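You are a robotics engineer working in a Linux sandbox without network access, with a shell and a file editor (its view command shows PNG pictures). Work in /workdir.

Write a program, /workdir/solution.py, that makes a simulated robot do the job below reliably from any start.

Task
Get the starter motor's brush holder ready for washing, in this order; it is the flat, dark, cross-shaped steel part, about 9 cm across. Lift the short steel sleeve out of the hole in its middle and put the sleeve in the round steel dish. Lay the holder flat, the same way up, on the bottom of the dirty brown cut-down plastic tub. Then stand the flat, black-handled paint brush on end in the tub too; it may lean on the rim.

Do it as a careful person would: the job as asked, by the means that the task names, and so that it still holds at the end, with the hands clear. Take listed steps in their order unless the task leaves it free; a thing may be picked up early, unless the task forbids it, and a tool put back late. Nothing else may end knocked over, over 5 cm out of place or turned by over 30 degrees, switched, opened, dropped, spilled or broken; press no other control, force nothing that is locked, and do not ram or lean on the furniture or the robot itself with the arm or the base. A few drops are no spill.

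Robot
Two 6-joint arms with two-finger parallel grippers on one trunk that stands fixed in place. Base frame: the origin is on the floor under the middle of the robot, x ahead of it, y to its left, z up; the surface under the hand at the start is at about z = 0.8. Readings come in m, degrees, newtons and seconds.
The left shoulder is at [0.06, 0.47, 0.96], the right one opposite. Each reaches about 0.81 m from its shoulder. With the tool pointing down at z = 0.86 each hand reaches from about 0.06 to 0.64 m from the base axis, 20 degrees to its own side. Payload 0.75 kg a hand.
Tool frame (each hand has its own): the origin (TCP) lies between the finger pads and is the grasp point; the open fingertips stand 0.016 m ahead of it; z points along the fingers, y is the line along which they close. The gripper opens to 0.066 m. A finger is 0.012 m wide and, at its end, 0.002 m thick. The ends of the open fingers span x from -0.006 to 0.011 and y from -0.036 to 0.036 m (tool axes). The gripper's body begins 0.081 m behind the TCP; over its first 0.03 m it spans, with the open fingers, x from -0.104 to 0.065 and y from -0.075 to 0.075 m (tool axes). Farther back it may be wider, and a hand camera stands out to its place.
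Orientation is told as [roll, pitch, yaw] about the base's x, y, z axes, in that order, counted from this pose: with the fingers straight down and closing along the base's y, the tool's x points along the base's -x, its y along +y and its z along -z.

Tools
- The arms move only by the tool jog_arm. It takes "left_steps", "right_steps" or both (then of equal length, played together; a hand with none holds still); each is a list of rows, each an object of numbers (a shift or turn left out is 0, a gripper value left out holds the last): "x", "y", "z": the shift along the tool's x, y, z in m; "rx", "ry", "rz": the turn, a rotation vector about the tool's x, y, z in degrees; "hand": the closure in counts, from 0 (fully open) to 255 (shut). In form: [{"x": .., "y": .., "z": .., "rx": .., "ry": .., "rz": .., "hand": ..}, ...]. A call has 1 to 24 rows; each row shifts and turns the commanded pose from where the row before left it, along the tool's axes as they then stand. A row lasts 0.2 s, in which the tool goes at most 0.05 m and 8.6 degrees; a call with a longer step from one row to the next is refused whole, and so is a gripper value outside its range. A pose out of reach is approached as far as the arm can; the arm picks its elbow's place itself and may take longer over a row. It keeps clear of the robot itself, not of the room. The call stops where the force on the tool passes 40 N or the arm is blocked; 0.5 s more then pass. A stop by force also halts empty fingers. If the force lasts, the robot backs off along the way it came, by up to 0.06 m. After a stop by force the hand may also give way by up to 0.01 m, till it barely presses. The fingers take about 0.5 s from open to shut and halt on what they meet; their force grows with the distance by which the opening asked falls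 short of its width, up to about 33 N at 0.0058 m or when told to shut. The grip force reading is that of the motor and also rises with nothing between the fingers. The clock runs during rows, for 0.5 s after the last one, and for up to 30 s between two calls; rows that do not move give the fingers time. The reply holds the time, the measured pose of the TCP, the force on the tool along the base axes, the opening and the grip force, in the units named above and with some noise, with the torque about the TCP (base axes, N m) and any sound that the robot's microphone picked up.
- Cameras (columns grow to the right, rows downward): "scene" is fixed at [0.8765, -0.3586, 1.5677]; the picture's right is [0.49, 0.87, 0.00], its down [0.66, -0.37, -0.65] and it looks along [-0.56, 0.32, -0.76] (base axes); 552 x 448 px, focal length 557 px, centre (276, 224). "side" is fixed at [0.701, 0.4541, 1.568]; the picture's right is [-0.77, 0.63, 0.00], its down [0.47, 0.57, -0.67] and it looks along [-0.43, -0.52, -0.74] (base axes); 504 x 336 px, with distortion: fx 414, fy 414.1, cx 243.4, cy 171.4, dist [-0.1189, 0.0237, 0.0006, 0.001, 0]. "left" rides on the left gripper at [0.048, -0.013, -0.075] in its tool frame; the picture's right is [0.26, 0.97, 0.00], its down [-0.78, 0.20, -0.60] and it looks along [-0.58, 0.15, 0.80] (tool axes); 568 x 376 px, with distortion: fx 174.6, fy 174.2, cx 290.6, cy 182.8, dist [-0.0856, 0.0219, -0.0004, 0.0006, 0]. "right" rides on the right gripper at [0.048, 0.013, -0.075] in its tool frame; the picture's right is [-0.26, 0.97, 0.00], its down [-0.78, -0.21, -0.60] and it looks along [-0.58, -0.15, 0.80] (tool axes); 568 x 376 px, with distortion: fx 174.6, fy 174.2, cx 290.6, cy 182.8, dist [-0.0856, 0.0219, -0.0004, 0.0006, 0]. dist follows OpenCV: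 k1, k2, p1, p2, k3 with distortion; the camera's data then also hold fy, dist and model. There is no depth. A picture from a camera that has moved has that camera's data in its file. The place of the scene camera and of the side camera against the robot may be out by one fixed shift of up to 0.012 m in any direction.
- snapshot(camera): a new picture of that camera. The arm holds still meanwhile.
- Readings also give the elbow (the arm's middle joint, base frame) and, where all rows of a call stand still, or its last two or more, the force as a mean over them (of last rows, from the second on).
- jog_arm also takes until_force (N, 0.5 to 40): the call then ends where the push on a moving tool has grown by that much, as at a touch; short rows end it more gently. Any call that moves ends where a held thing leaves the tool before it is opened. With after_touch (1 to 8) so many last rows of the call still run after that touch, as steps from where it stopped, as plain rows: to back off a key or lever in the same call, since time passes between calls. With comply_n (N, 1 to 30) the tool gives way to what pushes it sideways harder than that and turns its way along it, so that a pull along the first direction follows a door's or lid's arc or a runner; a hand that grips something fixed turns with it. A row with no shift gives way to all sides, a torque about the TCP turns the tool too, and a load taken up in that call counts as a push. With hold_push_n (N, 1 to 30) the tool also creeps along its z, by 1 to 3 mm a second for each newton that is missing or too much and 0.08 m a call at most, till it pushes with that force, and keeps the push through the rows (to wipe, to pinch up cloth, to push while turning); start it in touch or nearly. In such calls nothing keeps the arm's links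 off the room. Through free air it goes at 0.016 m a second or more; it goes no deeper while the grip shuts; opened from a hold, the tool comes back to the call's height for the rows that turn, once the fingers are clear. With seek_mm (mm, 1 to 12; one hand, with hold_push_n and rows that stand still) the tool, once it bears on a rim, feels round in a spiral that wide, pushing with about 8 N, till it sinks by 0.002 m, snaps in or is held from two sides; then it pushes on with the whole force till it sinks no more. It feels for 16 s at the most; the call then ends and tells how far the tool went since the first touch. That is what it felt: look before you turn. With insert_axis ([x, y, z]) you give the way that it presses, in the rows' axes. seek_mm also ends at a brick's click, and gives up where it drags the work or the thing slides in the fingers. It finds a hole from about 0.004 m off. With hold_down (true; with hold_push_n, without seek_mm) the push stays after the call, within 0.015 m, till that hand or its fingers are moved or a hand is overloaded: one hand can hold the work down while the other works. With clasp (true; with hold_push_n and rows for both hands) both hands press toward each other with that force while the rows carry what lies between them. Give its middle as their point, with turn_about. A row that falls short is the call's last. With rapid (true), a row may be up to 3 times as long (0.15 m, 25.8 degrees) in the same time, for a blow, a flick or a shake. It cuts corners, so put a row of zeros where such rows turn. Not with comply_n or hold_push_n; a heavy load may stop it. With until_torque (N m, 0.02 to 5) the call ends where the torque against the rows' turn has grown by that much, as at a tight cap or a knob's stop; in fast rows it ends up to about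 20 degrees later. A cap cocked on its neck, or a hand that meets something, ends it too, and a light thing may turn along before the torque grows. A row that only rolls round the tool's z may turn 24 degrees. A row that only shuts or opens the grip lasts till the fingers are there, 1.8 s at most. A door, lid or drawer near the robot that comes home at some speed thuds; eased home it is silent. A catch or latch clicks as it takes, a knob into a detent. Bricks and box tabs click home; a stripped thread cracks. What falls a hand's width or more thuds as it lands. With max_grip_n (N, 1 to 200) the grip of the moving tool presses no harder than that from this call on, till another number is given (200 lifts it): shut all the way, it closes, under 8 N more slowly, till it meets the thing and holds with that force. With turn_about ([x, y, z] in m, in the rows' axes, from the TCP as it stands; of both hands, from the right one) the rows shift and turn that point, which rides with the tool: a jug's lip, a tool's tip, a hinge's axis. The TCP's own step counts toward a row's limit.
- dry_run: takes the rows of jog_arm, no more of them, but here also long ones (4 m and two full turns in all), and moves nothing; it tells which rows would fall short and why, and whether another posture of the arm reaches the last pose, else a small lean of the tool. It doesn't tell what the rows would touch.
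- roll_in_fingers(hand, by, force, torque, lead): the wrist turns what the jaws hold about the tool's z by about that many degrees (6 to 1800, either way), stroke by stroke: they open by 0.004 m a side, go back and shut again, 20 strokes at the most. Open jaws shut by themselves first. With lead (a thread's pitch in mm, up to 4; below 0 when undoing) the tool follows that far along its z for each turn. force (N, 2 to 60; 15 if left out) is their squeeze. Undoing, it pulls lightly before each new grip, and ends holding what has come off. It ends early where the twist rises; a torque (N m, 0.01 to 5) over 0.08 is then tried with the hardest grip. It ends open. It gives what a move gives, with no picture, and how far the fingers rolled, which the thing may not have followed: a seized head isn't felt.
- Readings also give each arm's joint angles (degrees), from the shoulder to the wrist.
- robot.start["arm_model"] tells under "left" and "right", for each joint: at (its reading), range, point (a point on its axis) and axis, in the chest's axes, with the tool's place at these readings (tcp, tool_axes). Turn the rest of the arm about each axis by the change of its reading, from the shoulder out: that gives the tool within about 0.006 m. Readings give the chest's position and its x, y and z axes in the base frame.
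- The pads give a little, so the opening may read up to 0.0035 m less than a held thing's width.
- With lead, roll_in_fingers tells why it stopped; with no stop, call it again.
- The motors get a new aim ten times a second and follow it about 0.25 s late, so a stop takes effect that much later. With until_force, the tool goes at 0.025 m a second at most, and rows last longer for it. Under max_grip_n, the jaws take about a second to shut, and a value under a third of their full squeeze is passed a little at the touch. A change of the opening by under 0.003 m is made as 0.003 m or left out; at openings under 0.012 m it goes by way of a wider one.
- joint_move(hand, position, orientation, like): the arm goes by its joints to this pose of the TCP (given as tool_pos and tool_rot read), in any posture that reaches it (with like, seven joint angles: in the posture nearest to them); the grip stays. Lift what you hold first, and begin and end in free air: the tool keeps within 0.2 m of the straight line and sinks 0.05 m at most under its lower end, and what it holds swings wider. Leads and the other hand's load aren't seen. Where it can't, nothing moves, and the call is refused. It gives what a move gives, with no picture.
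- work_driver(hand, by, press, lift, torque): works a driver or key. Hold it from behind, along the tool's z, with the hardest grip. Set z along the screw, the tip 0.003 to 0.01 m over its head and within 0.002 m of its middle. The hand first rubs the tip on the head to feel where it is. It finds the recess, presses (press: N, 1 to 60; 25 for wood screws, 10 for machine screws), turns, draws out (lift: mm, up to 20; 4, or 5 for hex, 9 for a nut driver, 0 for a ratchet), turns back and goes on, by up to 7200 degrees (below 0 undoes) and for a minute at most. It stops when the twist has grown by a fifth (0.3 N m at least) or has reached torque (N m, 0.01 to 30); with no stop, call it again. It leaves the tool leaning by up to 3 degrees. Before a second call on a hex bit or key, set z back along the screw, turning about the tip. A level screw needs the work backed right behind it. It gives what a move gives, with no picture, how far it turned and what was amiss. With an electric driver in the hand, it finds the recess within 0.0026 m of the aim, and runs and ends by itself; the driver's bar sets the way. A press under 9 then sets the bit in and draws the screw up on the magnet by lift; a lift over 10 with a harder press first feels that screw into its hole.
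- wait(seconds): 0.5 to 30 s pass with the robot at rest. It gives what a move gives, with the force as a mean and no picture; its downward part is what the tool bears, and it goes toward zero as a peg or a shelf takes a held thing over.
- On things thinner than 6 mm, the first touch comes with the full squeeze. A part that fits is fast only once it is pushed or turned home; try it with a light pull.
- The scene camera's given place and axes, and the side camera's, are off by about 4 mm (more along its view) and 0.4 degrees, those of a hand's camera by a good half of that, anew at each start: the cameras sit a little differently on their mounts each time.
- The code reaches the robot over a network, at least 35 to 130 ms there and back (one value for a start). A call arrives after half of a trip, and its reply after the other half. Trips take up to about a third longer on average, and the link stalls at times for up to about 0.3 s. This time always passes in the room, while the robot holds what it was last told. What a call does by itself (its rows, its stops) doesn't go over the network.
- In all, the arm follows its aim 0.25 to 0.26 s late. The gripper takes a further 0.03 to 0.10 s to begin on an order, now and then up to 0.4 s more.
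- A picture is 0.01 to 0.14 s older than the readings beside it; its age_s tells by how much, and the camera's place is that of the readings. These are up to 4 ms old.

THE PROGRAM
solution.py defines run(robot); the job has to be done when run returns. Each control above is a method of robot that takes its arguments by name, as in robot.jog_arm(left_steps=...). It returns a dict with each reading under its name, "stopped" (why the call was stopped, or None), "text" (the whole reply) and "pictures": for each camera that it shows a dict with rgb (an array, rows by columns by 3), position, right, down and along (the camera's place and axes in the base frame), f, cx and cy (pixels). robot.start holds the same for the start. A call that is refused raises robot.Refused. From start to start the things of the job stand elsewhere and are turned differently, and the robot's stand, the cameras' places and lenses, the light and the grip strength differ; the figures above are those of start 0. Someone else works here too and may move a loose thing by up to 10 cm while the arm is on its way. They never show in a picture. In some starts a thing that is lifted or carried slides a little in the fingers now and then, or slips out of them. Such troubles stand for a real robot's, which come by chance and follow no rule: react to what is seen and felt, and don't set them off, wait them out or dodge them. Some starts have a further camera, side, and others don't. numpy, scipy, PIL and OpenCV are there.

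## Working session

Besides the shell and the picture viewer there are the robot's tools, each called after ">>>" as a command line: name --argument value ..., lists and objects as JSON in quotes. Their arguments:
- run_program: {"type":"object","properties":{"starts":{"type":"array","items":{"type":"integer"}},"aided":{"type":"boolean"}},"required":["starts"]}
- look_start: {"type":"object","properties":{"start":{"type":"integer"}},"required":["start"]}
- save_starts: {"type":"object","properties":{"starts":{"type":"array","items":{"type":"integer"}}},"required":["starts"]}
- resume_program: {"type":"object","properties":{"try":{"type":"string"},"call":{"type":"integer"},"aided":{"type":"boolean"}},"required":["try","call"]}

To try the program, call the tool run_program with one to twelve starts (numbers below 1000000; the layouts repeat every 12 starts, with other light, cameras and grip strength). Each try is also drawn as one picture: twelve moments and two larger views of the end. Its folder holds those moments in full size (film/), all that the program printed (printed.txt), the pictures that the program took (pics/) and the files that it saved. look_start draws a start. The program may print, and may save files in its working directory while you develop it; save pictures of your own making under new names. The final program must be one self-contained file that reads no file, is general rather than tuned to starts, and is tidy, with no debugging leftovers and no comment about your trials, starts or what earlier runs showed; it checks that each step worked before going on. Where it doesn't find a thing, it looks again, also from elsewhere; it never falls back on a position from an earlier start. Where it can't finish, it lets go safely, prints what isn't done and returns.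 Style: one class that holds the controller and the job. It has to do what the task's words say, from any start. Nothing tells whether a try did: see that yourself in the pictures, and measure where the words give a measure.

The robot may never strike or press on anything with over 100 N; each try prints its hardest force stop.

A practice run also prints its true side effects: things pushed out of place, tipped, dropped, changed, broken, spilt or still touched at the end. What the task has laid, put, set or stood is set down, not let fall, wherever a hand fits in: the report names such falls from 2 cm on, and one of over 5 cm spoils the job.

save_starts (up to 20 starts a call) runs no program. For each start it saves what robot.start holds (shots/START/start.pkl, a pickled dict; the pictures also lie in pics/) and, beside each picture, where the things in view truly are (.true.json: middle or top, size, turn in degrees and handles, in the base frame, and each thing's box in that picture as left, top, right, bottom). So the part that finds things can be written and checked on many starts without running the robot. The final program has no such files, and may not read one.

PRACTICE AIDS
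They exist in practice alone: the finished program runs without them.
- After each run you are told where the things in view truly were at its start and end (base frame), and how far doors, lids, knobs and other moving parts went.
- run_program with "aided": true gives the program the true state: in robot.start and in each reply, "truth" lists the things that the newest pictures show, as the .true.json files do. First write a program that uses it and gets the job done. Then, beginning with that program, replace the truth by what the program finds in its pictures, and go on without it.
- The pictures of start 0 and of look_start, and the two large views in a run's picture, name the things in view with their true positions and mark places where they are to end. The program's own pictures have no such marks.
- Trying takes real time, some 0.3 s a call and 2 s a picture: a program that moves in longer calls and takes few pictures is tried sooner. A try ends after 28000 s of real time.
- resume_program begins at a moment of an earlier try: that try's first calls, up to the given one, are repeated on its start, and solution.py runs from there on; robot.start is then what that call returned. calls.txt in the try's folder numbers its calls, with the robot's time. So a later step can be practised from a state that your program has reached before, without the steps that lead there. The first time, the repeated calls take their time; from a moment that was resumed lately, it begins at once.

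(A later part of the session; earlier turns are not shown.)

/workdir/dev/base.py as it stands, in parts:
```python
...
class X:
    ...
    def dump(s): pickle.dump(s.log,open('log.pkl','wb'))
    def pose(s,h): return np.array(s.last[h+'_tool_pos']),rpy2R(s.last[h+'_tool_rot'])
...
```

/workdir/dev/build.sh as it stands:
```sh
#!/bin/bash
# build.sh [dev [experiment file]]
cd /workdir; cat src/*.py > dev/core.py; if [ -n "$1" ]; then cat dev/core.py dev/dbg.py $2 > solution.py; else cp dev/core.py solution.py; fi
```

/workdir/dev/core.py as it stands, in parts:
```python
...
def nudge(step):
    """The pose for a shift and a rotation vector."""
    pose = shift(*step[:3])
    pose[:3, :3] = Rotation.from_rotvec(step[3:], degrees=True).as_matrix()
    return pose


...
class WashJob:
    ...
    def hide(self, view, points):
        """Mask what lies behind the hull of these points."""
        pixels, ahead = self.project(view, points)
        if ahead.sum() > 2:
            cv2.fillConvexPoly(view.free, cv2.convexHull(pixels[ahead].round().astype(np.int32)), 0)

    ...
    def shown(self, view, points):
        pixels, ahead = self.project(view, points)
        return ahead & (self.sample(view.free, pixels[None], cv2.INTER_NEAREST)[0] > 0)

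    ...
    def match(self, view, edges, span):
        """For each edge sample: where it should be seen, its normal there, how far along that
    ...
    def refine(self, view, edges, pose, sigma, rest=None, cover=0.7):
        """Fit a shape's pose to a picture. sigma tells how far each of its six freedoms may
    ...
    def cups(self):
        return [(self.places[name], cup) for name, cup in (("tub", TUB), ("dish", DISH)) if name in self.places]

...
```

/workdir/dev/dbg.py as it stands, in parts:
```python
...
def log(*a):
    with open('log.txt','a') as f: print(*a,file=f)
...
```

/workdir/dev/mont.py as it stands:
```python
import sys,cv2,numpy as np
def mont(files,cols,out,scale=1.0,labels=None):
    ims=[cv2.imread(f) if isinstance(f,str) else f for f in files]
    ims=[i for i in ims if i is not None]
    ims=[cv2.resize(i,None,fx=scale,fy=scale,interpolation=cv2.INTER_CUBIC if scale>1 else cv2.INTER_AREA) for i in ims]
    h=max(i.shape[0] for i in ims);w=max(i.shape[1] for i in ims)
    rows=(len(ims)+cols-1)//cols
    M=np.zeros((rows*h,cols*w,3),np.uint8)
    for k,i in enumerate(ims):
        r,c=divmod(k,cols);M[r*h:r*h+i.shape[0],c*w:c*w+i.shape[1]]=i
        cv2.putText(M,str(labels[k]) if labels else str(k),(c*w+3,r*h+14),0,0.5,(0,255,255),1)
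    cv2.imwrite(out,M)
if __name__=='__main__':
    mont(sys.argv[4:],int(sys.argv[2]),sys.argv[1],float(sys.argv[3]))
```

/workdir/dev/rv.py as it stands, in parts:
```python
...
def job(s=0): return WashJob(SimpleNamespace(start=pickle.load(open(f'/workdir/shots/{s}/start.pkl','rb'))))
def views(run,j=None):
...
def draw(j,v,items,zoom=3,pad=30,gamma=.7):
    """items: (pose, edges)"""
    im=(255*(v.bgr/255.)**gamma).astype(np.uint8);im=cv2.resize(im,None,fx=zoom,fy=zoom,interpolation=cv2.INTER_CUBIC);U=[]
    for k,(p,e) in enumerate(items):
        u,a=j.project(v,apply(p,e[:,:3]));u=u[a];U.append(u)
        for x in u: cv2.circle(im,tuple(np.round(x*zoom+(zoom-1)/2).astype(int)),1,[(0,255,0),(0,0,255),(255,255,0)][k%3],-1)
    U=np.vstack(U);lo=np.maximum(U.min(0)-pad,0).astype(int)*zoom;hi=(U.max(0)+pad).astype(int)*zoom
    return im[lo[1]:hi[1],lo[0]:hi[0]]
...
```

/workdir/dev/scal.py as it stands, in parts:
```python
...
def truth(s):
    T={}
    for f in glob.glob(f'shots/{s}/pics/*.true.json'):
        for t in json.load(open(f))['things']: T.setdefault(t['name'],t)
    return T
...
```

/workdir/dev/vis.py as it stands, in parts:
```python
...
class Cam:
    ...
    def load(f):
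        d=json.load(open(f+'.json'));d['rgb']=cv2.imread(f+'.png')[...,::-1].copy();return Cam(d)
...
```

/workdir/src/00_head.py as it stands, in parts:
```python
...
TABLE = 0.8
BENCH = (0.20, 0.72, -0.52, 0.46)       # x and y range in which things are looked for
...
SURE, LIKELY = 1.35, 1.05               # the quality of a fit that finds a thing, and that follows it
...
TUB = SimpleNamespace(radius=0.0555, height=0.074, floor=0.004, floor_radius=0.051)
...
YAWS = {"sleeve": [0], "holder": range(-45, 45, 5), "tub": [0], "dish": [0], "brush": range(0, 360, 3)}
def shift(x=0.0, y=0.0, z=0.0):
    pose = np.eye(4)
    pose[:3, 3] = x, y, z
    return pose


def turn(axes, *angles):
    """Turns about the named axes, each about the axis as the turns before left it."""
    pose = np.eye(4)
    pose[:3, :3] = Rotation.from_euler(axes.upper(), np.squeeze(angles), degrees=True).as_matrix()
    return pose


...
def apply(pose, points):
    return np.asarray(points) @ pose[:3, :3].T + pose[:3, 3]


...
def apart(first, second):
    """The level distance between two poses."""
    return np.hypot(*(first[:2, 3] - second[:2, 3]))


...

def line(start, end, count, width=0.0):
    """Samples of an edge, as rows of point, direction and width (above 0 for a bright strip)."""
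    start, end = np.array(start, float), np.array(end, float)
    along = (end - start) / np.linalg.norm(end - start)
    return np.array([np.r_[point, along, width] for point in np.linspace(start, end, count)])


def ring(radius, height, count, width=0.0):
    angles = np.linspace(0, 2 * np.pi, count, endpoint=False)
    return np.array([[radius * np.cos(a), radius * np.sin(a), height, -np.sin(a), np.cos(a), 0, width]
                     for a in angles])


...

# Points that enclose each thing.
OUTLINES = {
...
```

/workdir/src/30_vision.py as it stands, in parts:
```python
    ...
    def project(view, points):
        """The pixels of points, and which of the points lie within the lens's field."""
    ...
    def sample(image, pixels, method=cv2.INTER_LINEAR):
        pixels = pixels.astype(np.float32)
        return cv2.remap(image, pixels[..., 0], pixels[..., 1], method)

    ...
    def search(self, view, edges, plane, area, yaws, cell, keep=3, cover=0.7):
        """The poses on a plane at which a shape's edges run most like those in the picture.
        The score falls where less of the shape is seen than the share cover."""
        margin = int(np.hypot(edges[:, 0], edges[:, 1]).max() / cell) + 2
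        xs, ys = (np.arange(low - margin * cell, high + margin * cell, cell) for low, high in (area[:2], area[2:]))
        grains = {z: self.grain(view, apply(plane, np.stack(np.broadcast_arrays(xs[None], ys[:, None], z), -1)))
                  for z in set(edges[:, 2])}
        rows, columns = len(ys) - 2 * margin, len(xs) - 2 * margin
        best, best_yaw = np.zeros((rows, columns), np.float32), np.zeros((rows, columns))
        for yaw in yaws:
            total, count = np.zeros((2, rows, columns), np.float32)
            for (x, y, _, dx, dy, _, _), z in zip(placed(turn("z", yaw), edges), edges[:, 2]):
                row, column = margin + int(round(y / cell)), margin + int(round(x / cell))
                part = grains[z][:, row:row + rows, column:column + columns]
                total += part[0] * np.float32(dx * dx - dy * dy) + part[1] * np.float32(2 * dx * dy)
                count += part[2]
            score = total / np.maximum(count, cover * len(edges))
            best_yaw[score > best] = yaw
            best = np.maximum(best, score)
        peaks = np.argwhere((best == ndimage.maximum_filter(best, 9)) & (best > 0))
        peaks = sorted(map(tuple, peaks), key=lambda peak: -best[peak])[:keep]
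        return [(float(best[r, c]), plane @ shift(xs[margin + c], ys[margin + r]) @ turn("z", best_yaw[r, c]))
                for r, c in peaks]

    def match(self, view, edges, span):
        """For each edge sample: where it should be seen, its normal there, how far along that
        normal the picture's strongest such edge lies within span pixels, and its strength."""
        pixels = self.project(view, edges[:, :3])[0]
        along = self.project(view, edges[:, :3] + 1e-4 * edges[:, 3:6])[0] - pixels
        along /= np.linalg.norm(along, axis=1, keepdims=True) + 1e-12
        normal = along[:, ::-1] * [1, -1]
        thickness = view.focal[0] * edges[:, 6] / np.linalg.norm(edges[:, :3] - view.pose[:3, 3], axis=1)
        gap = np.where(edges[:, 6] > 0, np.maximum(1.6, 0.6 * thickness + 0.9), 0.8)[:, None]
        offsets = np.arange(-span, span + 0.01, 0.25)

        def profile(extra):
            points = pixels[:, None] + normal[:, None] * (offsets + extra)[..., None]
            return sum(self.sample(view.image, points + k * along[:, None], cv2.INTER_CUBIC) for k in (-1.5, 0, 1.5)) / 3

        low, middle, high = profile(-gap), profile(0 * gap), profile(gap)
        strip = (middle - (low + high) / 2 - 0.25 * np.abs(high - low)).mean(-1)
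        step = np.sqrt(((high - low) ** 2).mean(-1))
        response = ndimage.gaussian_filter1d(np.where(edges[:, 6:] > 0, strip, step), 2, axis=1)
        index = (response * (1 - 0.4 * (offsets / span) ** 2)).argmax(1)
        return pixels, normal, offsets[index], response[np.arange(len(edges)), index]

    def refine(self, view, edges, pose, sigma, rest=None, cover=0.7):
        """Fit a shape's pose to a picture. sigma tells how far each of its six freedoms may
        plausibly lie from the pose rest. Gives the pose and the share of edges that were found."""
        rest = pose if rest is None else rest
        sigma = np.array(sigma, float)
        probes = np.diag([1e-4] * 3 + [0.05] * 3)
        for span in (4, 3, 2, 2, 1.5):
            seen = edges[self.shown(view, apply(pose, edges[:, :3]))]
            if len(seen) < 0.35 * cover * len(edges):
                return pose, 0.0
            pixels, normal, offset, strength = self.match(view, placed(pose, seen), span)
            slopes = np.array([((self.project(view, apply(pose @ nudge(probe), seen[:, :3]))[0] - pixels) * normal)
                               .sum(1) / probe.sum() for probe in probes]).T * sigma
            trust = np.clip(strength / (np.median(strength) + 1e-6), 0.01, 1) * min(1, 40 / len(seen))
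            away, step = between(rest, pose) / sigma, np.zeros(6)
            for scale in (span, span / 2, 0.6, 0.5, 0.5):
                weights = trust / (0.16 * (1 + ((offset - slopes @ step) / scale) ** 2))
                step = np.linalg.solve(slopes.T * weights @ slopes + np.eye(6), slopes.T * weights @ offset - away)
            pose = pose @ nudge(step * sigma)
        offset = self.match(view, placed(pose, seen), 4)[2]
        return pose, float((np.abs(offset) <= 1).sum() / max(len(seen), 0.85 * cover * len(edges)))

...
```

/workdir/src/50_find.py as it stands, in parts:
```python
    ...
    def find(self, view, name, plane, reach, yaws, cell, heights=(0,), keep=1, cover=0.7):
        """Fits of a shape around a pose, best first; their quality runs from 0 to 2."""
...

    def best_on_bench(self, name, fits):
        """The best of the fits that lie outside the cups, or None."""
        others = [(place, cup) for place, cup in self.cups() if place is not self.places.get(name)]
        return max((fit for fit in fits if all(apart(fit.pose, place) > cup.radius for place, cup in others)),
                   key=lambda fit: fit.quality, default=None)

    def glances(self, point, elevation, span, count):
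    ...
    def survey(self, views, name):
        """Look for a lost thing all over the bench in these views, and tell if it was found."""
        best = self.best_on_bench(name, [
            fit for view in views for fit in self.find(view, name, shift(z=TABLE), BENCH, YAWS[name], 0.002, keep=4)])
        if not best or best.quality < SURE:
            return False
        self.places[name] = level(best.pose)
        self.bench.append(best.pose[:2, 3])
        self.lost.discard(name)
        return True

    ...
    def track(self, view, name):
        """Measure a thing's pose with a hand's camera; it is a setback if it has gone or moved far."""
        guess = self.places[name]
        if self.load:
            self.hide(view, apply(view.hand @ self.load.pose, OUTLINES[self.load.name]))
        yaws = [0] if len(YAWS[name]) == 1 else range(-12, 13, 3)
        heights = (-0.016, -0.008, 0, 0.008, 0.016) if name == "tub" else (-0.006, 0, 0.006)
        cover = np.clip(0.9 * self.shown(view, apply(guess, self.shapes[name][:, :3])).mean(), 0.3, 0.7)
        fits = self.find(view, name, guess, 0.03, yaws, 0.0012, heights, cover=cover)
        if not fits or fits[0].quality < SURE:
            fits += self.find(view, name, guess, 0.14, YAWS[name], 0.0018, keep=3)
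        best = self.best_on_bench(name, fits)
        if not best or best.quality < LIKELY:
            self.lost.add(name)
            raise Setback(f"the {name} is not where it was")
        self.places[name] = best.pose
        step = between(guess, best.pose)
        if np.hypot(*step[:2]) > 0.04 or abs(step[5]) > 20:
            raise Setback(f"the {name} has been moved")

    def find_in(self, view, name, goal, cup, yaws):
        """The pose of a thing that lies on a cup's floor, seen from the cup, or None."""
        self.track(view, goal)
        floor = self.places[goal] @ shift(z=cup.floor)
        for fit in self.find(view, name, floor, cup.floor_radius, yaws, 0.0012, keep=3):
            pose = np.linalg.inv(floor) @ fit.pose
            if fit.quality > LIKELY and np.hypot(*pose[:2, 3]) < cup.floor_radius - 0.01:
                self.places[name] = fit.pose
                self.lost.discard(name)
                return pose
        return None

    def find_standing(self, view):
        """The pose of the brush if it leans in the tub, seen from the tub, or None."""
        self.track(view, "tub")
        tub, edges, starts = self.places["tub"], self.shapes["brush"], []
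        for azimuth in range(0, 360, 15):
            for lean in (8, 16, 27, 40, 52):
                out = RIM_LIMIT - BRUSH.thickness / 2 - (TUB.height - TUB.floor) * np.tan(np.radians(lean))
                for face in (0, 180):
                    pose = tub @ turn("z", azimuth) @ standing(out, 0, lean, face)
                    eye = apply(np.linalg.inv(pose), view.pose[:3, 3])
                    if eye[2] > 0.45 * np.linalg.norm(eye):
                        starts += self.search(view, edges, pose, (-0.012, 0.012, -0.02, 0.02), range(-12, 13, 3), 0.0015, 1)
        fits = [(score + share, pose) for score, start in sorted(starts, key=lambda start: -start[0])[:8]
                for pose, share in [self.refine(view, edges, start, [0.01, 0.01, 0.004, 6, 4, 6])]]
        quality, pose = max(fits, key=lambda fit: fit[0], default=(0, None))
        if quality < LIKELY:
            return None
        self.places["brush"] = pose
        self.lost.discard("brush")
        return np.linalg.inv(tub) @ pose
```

View /tmp/m.png

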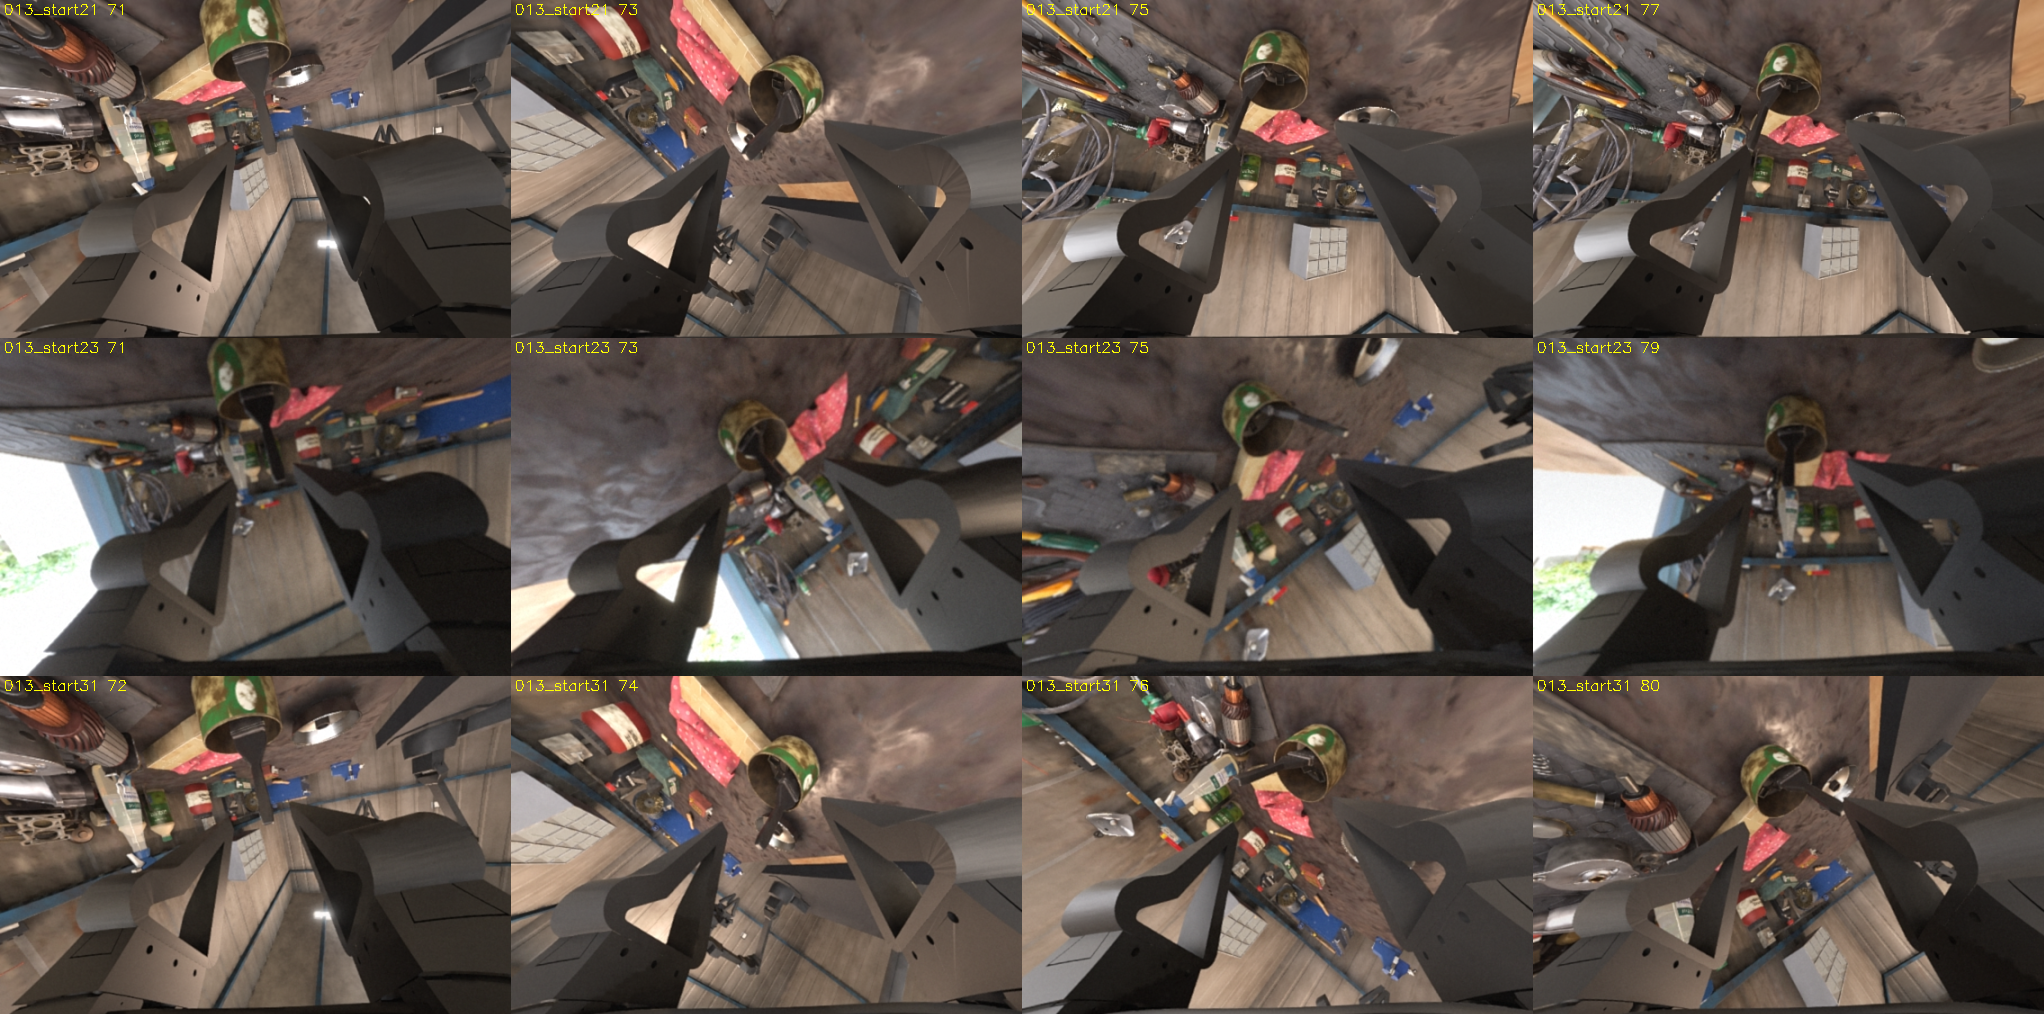

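```bash
cd /workdir && python - <<'E'
p='src/50_find.py';s=open(p).read()
s=s.replace('''    def find_in(self, view, name, goal, cup, yaws):
        """The pose of a thing that lies on a cup's floor, seen from the cup, or None."""
        self.track(view, goal)
        floor = self.places[goal] @ shift(z=cup.floor)
''','''    def peer_into(self, view, name, cup):
        """Measure a cup's pose, and mask what its near wall hides."""
        self.track(view, name)
        rim, foot = (apply(self.places[name], ring(cup.radius, z, 32)[:, :3]) for z in (cup.height, 0))
        free = view.free.copy()
        self.hide(view, rim)
        mouth = free - view.free
        self.hide(view, np.vstack([rim, foot]))
        view.free |= mouth
        return self.places[name]

    def find_in(self, view, name, goal, cup, yaws):
        """The pose of a thing that lies on a cup's floor, seen from the cup, or None."""
        floor = self.peer_into(view, goal, cup) @ shift(z=cup.floor)
''')
s=s.replace('''        self.track(view, "tub")
        tub, edges, starts = self.places["tub"], self.shapes["brush"], []''','''        tub, edges, starts = self.peer_into(view, "tub", TUB), self.shapes["brush"], []''')
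s=s.replace("range(-12, 13, 3), 0.0015, 1)","range(-12, 13, 3), 0.0015, 1, 0.6)")
s=s.replace("[0.01, 0.01, 0.004, 6, 4, 6])]]","[0.01, 0.01, 0.004, 6, 4, 6], cover=0.6)]]")
s=s.replace('''        if not fits or fits[0].quality < SURE:
            fits += self.find(view, name, guess, 0.14, YAWS[name], 0.0018, keep=3)
        best = self.best_on_bench(name, fits)
''','''        if not fits or fits[0].quality < SURE:
            fits += self.outside_cups(name, self.find(view, name, guess, 0.14, YAWS[name], 0.0018, keep=3))
        best = max(fits, key=lambda fit: fit.quality, default=None)
''')
s=s.replace('''    def best_on_bench(self, name, fits):
        """The best of the fits that lie outside the cups, or None."""
        others = [(place, cup) for place, cup in self.cups() if place is not self.places.get(name)]
        return max((fit for fit in fits if all(apart(fit.pose, place) > cup.radius for place, cup in others)),
                   key=lambda fit: fit.quality, default=None)
''','''    def outside_cups(self, name, fits):
        others = [(place, cup) for place, cup in self.cups() if place is not self.places.get(name)]
        return [fit for fit in fits if all(apart(fit.pose, place) > cup.radius for place, cup in others)]
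''')
s=s.replace('''        best = self.best_on_bench(name, [
            fit for view in views for fit in self.find(view, name, shift(z=TABLE), BENCH, YAWS[name], 0.002, keep=4)])
''','''        fits = [fit for view in views for fit in self.find(view, name, shift(z=TABLE), BENCH, YAWS[name], 0.002, keep=4)]
        best = max(self.outside_cups(name, fits), key=lambda fit: fit.quality, default=None)
''')
s=s.replace("        if quality < LIKELY:\n            return None\n        self.places[\"brush\"]","        self.last_quality = quality\n        if quality < LIKELY:\n            return None\n        self.places[\"brush\"]")
open(p,'w').write(s)
E
dev/build.sh dev
cat > dev/t_stand.py <<'E'
"""replay find_standing"""
import sys,re;sys.path.insert(0,'/workdir/dev')
from rv import *
j=job();sv=[]
for run in sys.argv[1:]:
    T=open(f'/workdir/runs/{run}/log.txt').read()
    calls={int(a) for a in re.findall(r'(\d+) look \w+\n(?: +(?:TRUE|find).*\n)* +(?:STANDING|IN holder)',T)};o=[]
    for v in views(run,j):
        if v.call not in calls or len(o)>8: continue
        j.places=dict(v.places)
        try: p=j.find_standing(v)
        except Setback: o.append(f'{v.call} notub');continue
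        t=v.truth.get('brush');up=t and t['foot_top_z'][1]>.85
        true=np.degrees(np.arccos(min(1,(t['foot_top_z'][1]-t['foot_top_z'][0]-.004)/.197))) if up else -1
        if up: true=abs(90-t['tilt'])
        o.append(f"{v.call} q{j.last_quality:.2f} "+(f"{np.degrees(np.arccos(-p[2,0])):.0f}" if p is not None else '-')+f"/{true:.0f}")
    print(run,' | '.join(o),flush=True)
E
python dev/t_stand.py 013_start21 013_start22 013_start23 013_start24 013_start27 013_start31 012_start16 012_start18
```

```text
013_start21 47 q0.92 -/-1 | 71 q1.22 9/10 | 73 q1.06 17/10 | 75 q0.99 -/10 | 77 q1.16 11/10
013_start22 47 q0.91 -/-1 | 89 q1.32 9/9
013_start23 45 q0.92 -/-1 | 71 q1.28 10/17 | 73 q1.16 18/17 | 75 q1.05 -/17 | 77 q1.00 -/17 | 79 q1.28 13/17
013_start24 29 q1.04 -/-1 | 31 q0.93 -/-1 | 58 q0.82 -/-1 | 84 q1.31 10/10
013_start27 51 q0.86 -/-1 | 76 q1.17 49/54 | 78 q1.26 53/54 | 80 q1.59 48/54 | 84 q1.33 53/54 | 86 q1.51 51/54 | 90 q1.32 51/54 | 92 q1.47 51/54 | 96 q1.33 54/54
013_start31 48 q0.88 -/-1 | 72 q1.07 12/16 | 74 q1.03 -/16 | 76 q0.91 -/16 | 78 q1.03 -/16 | 80 q1.18 16/16
012_start16 197 q0.88 -/-1 | 225 q1.32 12/13
012_start18 50 q0.88 -/-1 | 111 q1.21 11/12 | 113 q1.24 10/12
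```

```bash
cd /workdir && cat > /tmp/a.py <<'E'
import sys;sys.path.insert(0,'/workdir/dev')
from rv import *
import core
core.LIKELY=0.9
j=job();ims=[];L=[]
for run,calls in (('013_start21',(71,75)),('013_start22',(89,)),('013_start23',(71,77)),('013_start31',(72,74,76))):
    for v in views(run,j):
        if v.call in calls:
            j.places=dict(v.places);p=j.find_standing(v);e=j.shapes['brush'];b=j.places['brush'];e=e[j.shown(v,apply(b,e[:,:3]))]
            im=draw(j,v,[(b,e)],zoom=4,pad=22,gamma=.6);ims.append(im);L.append(f'{run} {v.call}')
H=max(i.shape[0] for i in ims);W=max(i.shape[1] for i in ims)
ims=[cv2.copyMakeBorder(i,0,H-i.shape[0],0,W-i.shape[1],0) for i in ims]
mont(ims,4,'/tmp/m.png',1,L)
E
python /tmp/a.py
```

```text
(no output)
```

View /tmp/m.png

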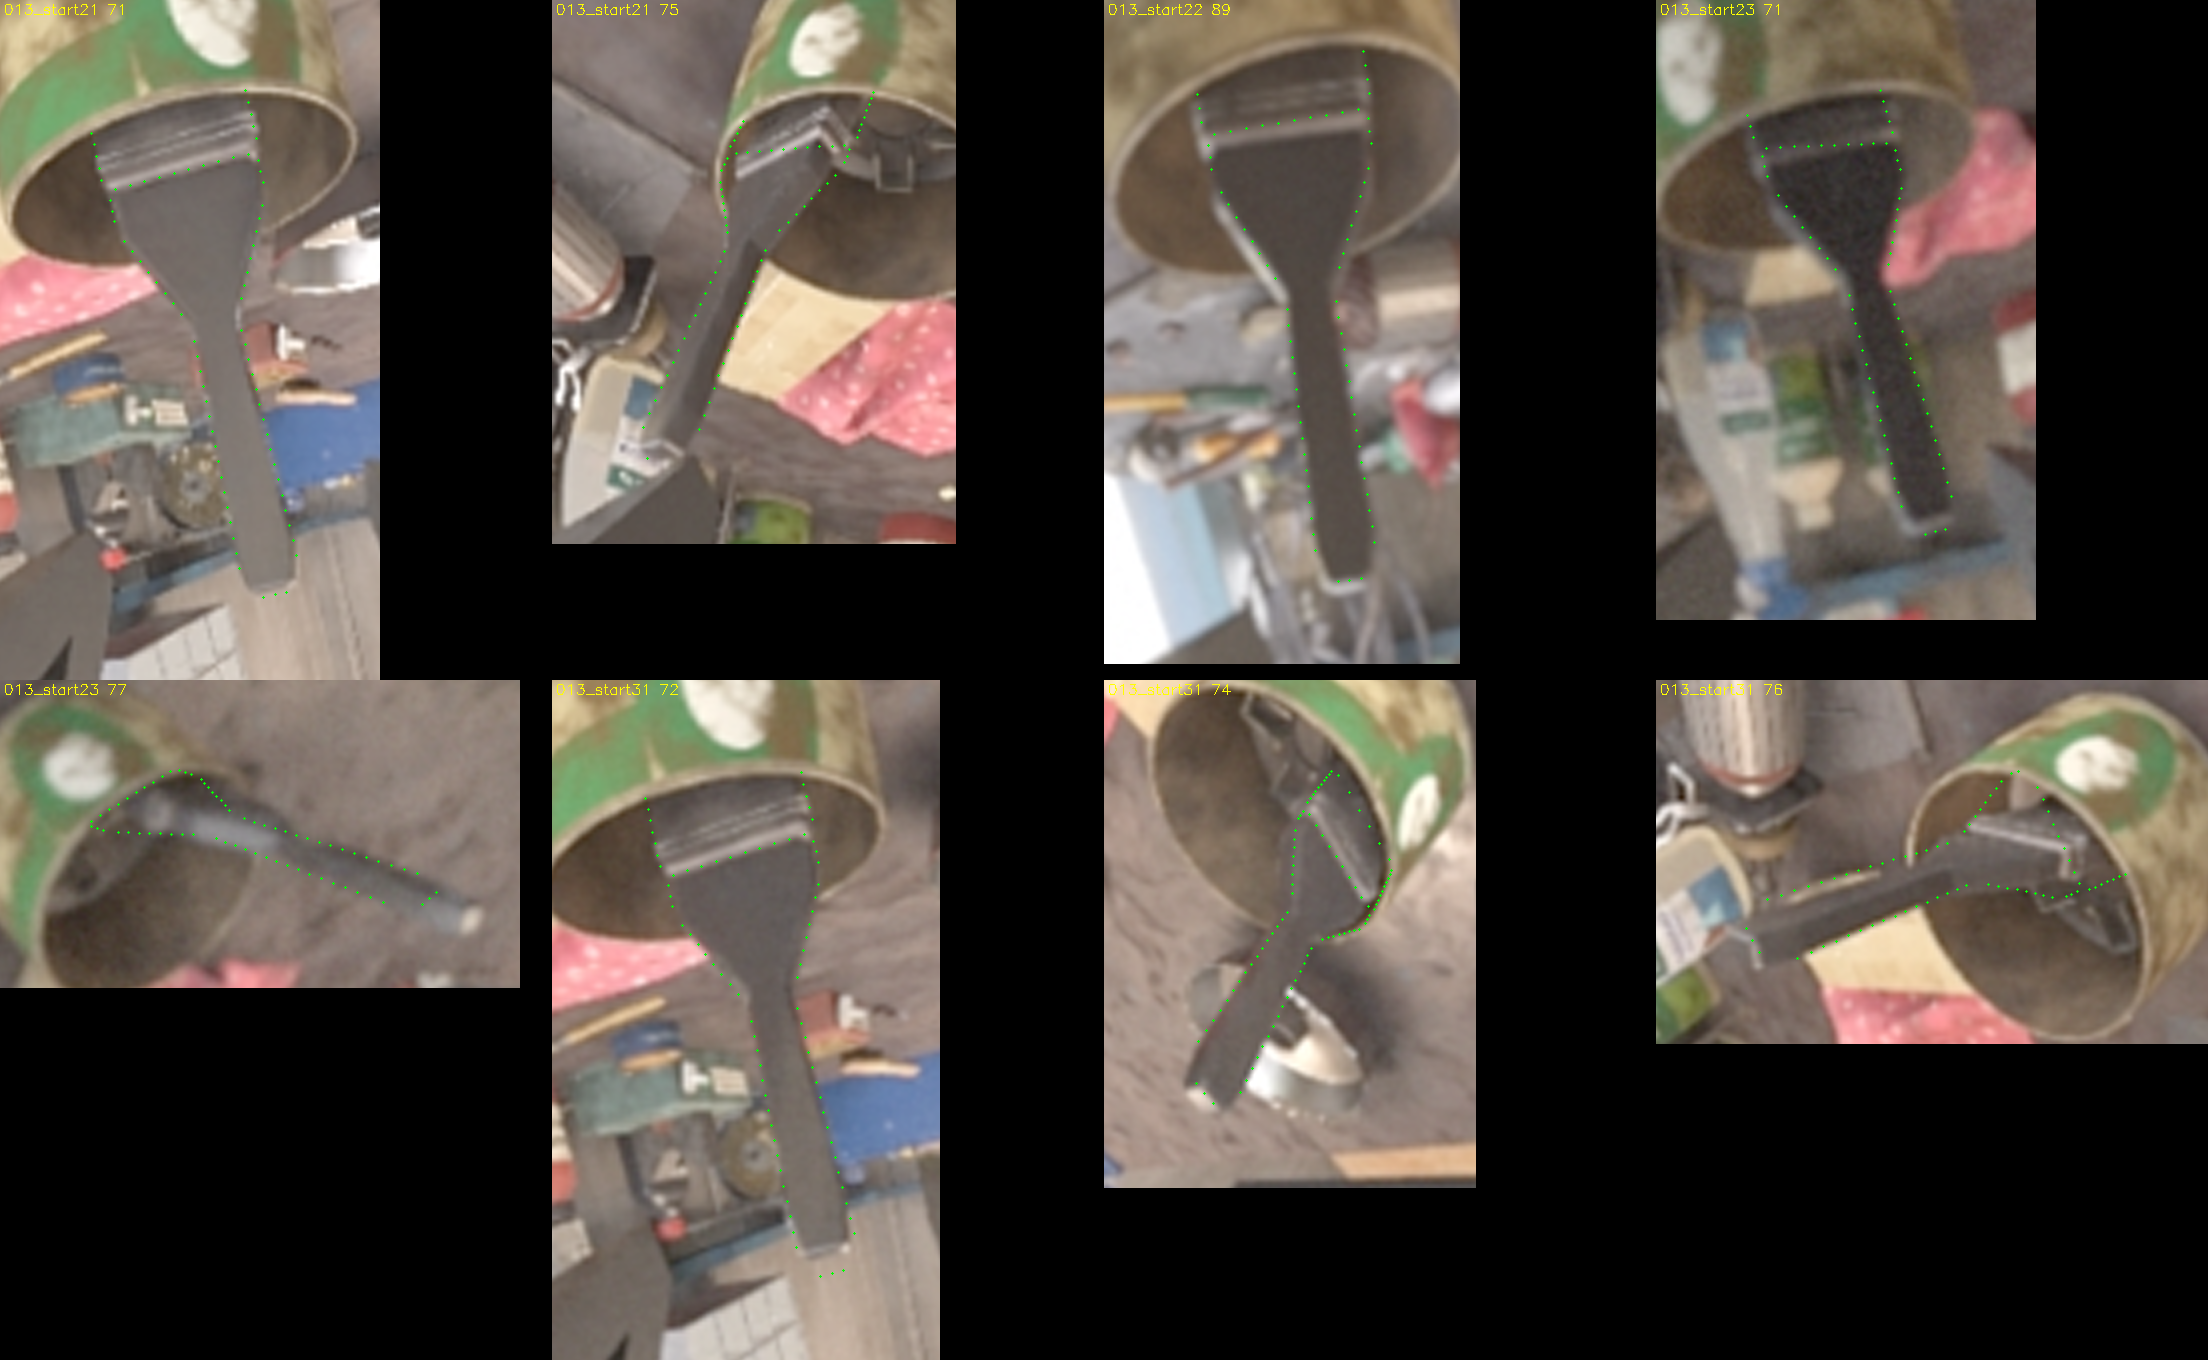

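```bash
cd /workdir && python - <<'E'
p='src/00_head.py';s=open(p).read()
old=s[s.index("def line(start"):s.index("# Points that enclose")]
new='''def line(start, end, count, width=0.0, facing=(0, 0, 0)):
    """Samples of an edge, as rows of point, direction, the side from which it shows (if not from all)
    and width (above 0 for a bright strip)."""
    start, end = np.array(start, float), np.array(end, float)
    along = (end - start) / np.linalg.norm(end - start)
    return np.array([np.r_[point, along, facing, width] for point in np.linspace(start, end, count)])


def ring(radius, height, count, width=0.0, facing=(0, 0)):
    """Samples of a circular edge; facing is given outward and upward."""
    spokes = [(np.cos(angle), np.sin(angle)) for angle in np.linspace(0, 2 * np.pi, count, endpoint=False)]
    return np.array([[radius * x, radius * y, height, -y, x, 0, facing[0] * x, facing[0] * y, facing[1], width]
                     for x, y in spokes])


def placed(pose, edges):
    return np.c_[apply(pose, edges[:, :3]), edges[:, 3:6] @ pose[:3, :3].T, edges[:, 6:9] @ pose[:3, :3].T, edges[:, 9]]


def showing(edges, pose, eye):
    """The edges of a thing that show from a point."""
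    return edges[((apply(np.linalg.inv(pose), eye) - edges[:, :3]) * edges[:, 6:9]).sum(1) >= 0]


'''
s=s.replace(old,new);open(p,'w').write(s)
p='src/30_vision.py';s=open(p).read()
s=s.replace("view.focal[0] * edges[:, 6] /","view.focal[0] * edges[:, 9] /").replace("np.where(edges[:, 6] > 0,","np.where(edges[:, 9] > 0,").replace("np.where(edges[:, 6:] > 0, strip","np.where(edges[:, 9:] > 0, strip")
s=s.replace('''        for yaw in yaws:
            total, count = np.zeros((2, rows, columns), np.float32)
            for (x, y, _, dx, dy, _, _), z in zip(placed(turn("z", yaw), edges), edges[:, 2]):
''','''        eye, axis = (np.linalg.inv(plane) @ view.pose)[:3, [3, 2]].T
        middle = np.clip((eye - axis * eye[2] / min(axis[2], -0.1))[:2], area[::2], area[1::2])
        for yaw in yaws:
            total, count = np.zeros((2, rows, columns), np.float32)
            front = showing(edges, shift(*middle) @ turn("z", yaw), eye)
            for (x, y, _, dx, dy), z in zip(placed(turn("z", yaw), front)[:, :5], front[:, 2]):
''')
s=s.replace("np.maximum(count, cover * len(edges))","np.maximum(count, cover * len(front))")
s=s.replace('''        sigma = np.array(sigma, float)
''','''        sigma, edges = np.array(sigma, float), showing(edges, pose, view.pose[:3, 3])
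''')
open(p,'w').write(s)
E
dev/build.sh dev
cat > dev/fitb.py <<'E'
"""fit the brush's outline to hand views"""
import sys,re,glob;sys.path.insert(0,'/workdir/dev')
from rv import *
j=job();V=[]
for f in sorted(glob.glob('/workdir/runs/01[23]_*/log.txt')):
    run=f.split('/')[-2];T=open(f).read()
    calls={int(a) for a in re.findall(r'(\d+) look \w+\n(?: +TRUE.*\n)* +find brush r0.03 0.[5-9]',T)}
    st={int(a) for a in re.findall(r'(\d+) look \w+\n(?: +(?:TRUE|find).*\n)* +STANDING',T)};n=0
    for v in views(run,j):
        j.places=dict(v.places)
        if v.call in calls and n<4:
            v.p=j.find(v,'brush',v.places['brush'],.03,range(-12,13,3),.0012,(-.006,0,.006))[0].pose;V.append(v);n+=1;v.run=run
        elif v.call in st and v.call==min(st):
            if j.find_standing(v) is not None: v.p=j.places['brush'];V.append(v);v.run=run
pickle.dump(V,open('/tmp/bv.pkl','wb'));print(len(V))
# rectified mean picture at the top face
xs=np.arange(-.11,.11,.00025);ys=np.arange(-.03,.03,.00025);ims=[]
for v in V:
    eye=apply(np.linalg.inv(v.p),v.pose[:3,3])
    if abs(eye[1]/eye[2])>.15: continue
    u,a=j.project(v,apply(v.p,np.stack(np.broadcast_arrays(xs[None],ys[:,None],.012),-1)))
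    im=j.sample(v.bgr,u,cv2.INTER_CUBIC);im=(255*(im/255.)**.55).astype(np.uint8)
    for x in range(-100,101,10): cv2.line(im,(int((x/1e3+.11)/.00025),0),(int((x/1e3+.11)/.00025),12 if x%50 else 24),(0,255,0))
    for y in range(-20,21,10): cv2.line(im,(0,int((y/1e3+.03)/.00025)),(14,int((y/1e3+.03)/.00025)),(0,255,0))
    cv2.putText(im,f'{v.run} {v.call} eye {(eye*1e3).round()}',(20,232),0,.5,(0,255,255));ims.append(im)
print(len(ims));mont(ims[::max(1,len(ims)//10)][:10],2,'/tmp/m.png',1,None)
E
python dev/fitb.py
```

```text
38
33
```

View /tmp/m.png

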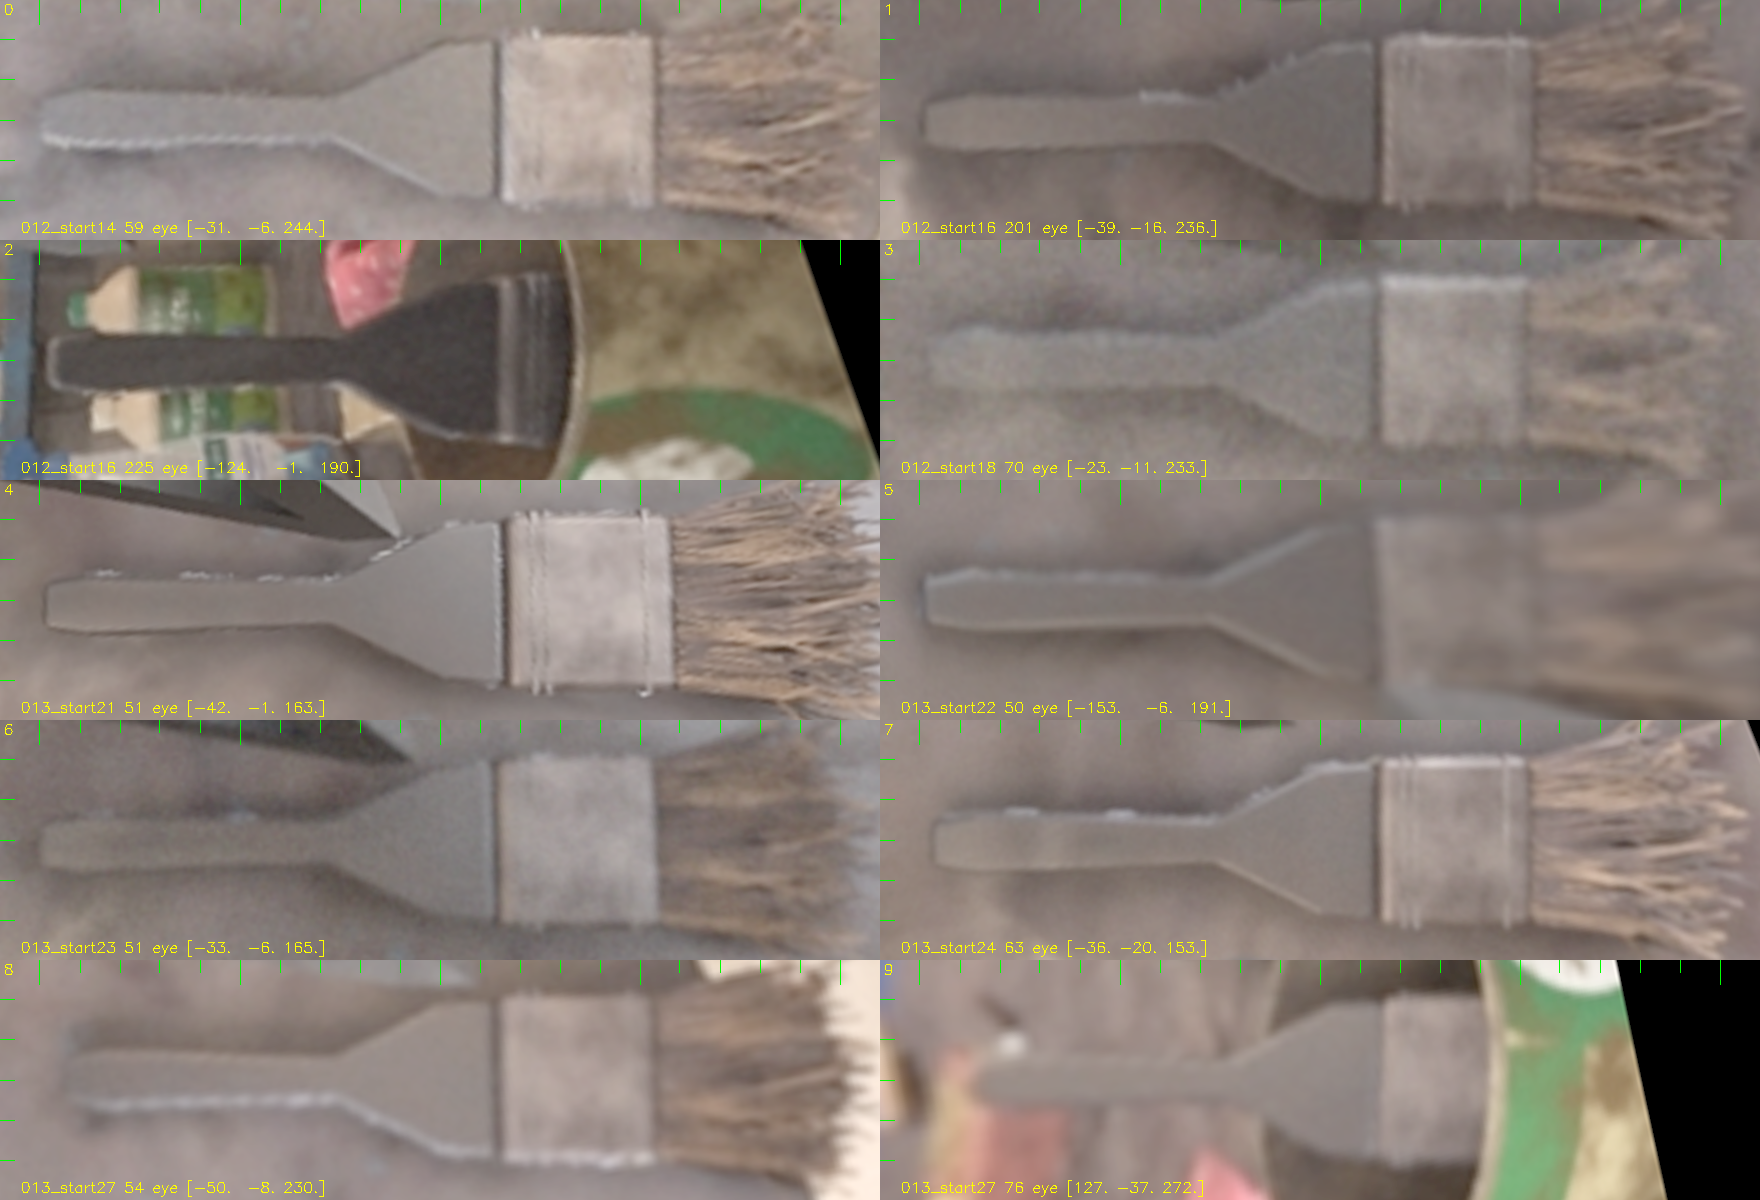

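```bash
cd /workdir && cat > dev/fitb2.py <<'E'
import sys,re,glob;sys.path.insert(0,'/workdir/dev')
from rv import *
import core;core.LIKELY=.95
np.set_printoptions(precision=2)
j=job()
def shape(P):
    xe,we,x1,w1,xn,wn,xs,ws,w2,f0,f1,wf,th=P*1e-3
    out=[];T=.013
    def wall(a,b,n,top,trim=.002):
        a,b=np.array(a),np.array(b);d=(b-a)/np.linalg.norm(b-a);a,b=a+d*trim,b-d*trim
        for s in (-1,1):
            nn=np.array([-d[1],d[0]*s,0]);A,B=(a[0],s*a[1]),(b[0],s*b[1])
            out.append(line((*A,top),(*B,top),n,0,-nn));out.append(line((*A,T-top),(*B,T-top),n,0,nn))
    h=T/2+th/2
    wall((xe,0),(xe,we),2,h,.001);wall((xe,we),(x1,w1),3,h);wall((x1,w1),(xn,wn),14,h);wall((xn,wn),(xs,ws),8,h);wall((xs,ws),(f0,w2),3,h,.003);wall((f0,wf),(f1,wf),10,T)
    out.append(line((f0,-.018,T),(f0,.018,T),10));out.append(line((f1,-.018,T),(f1,.018,T),8))
    return np.vstack(out)
if __name__=='__main__':
    V=pickle.load(open('/tmp/bv.pkl','rb'))
    P=np.array([-98.5,5.5,-85,7,-26,6,1,19,19.8,15.5,53.5,21,11.]);j.shapes['brush']=shape(P)
    for run,calls in (('013_start21',(73,75,77)),('013_start23',(73,75,79)),('013_start31',(74,76,78,80)),('013_start27',(78,80,84,86)),('012_start18',(113,))):
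        for v in views(run,j):
            if v.call in calls:
                j.places=dict(v.places);p=j.find_standing(v);print(run,v.call,round(j.last_quality,2),end='; ')
                if p is not None and j.last_quality>1.15: v.p=j.places['brush'];V.append(v)
    sig=np.array([.01,.01,.008,3,3,6]);P0=P.copy()
    prior=np.array([3,1,2,1,3,1,3,1,1,2,.01,.3,2])
    for it in range(6):
        E=shape(P);H=np.diag(1/prior**2);g=(P0-P)/prior**2;S=[]
        for v in V:
            p,sh=j.refine(v,E,v.p,sig);S.append(sh);v.q=p
            eye=apply(np.linalg.inv(p),v.pose[:3,3]);k=(((eye-E[:,:3])*E[:,6:9]).sum(1)>=0)&j.shown(v,apply(p,E[:,:3]))
            px,n,off,st=j.match(v,placed(p,E[k]),2)
            f=lambda pp,e:((j.project(v,apply(pp,e[k,:3]))[0]-px)*n).sum(1)
            Jp=np.array([f(p@nudge(d),E)/d.sum() for d in np.diag([1e-4]*3+[.05]*3)]).T*sig
            Js=np.array([f(p,shape(P+d))/.1 for d in np.eye(len(P))*.1]).T
            w=np.clip(st/np.median(st),.01,1)/(1+(off/.6)**2)*.4/.16
            A=Jp.T*w@Jp+np.eye(6);B=Jp.T*w@Js;Ai=np.linalg.inv(A)
            H+=Js.T*w@Js-B.T@Ai@B;g+=Js.T*w@off-B.T@Ai@(Jp.T*w@off)
        P=P+np.linalg.solve(H,g);print(it,round(np.mean(S),3),P)
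E
python dev/fitb2.py
```

```text
013_start21 73 0.96; 013_start21 75 1.0; 013_start21 77 1.08; 013_start23 73 1.2; 013_start23 75 0.96; 013_start23 79 1.28; 013_start31 74 0.93; 013_start31 76 0.89; 013_start31 78 1.01; 013_start31 80 1.13; 013_start27 78 1.29; 013_start27 80 1.22; 013_start27 84 1.24; 013_start27 86 1.27; 012_start18 113 1.14; 0 0.838 [-99.07   5.51 -85.61   7.18 -26.38   5.8    1.38  19.21  19.96  15.3   53.5   21.02   9.77]
1 0.853 [-99.46   5.53 -86.06   7.31 -26.44   5.74   1.73  19.38  20.05  15.22  53.5   21.03   8.78]
2 0.86 [-99.8    5.5  -86.56   7.38 -26.45   5.72   1.98  19.48  20.1   15.13  53.5   21.05   8.06]
3 0.86 [-99.99   5.49 -86.7    7.41 -26.48   5.71   2.11  19.52  20.16  15.05  53.5   21.05   7.67]
4 0.864 [-100.16    5.48  -86.91    7.43  -26.49    5.71    2.17   19.52   20.19   15.01   53.5    21.05    7.35]
5 0.862 [-100.27    5.46  -87.03    7.45  -26.5     5.7     2.2    19.51   20.23   14.98   53.5    21.04    7.1 ]
```

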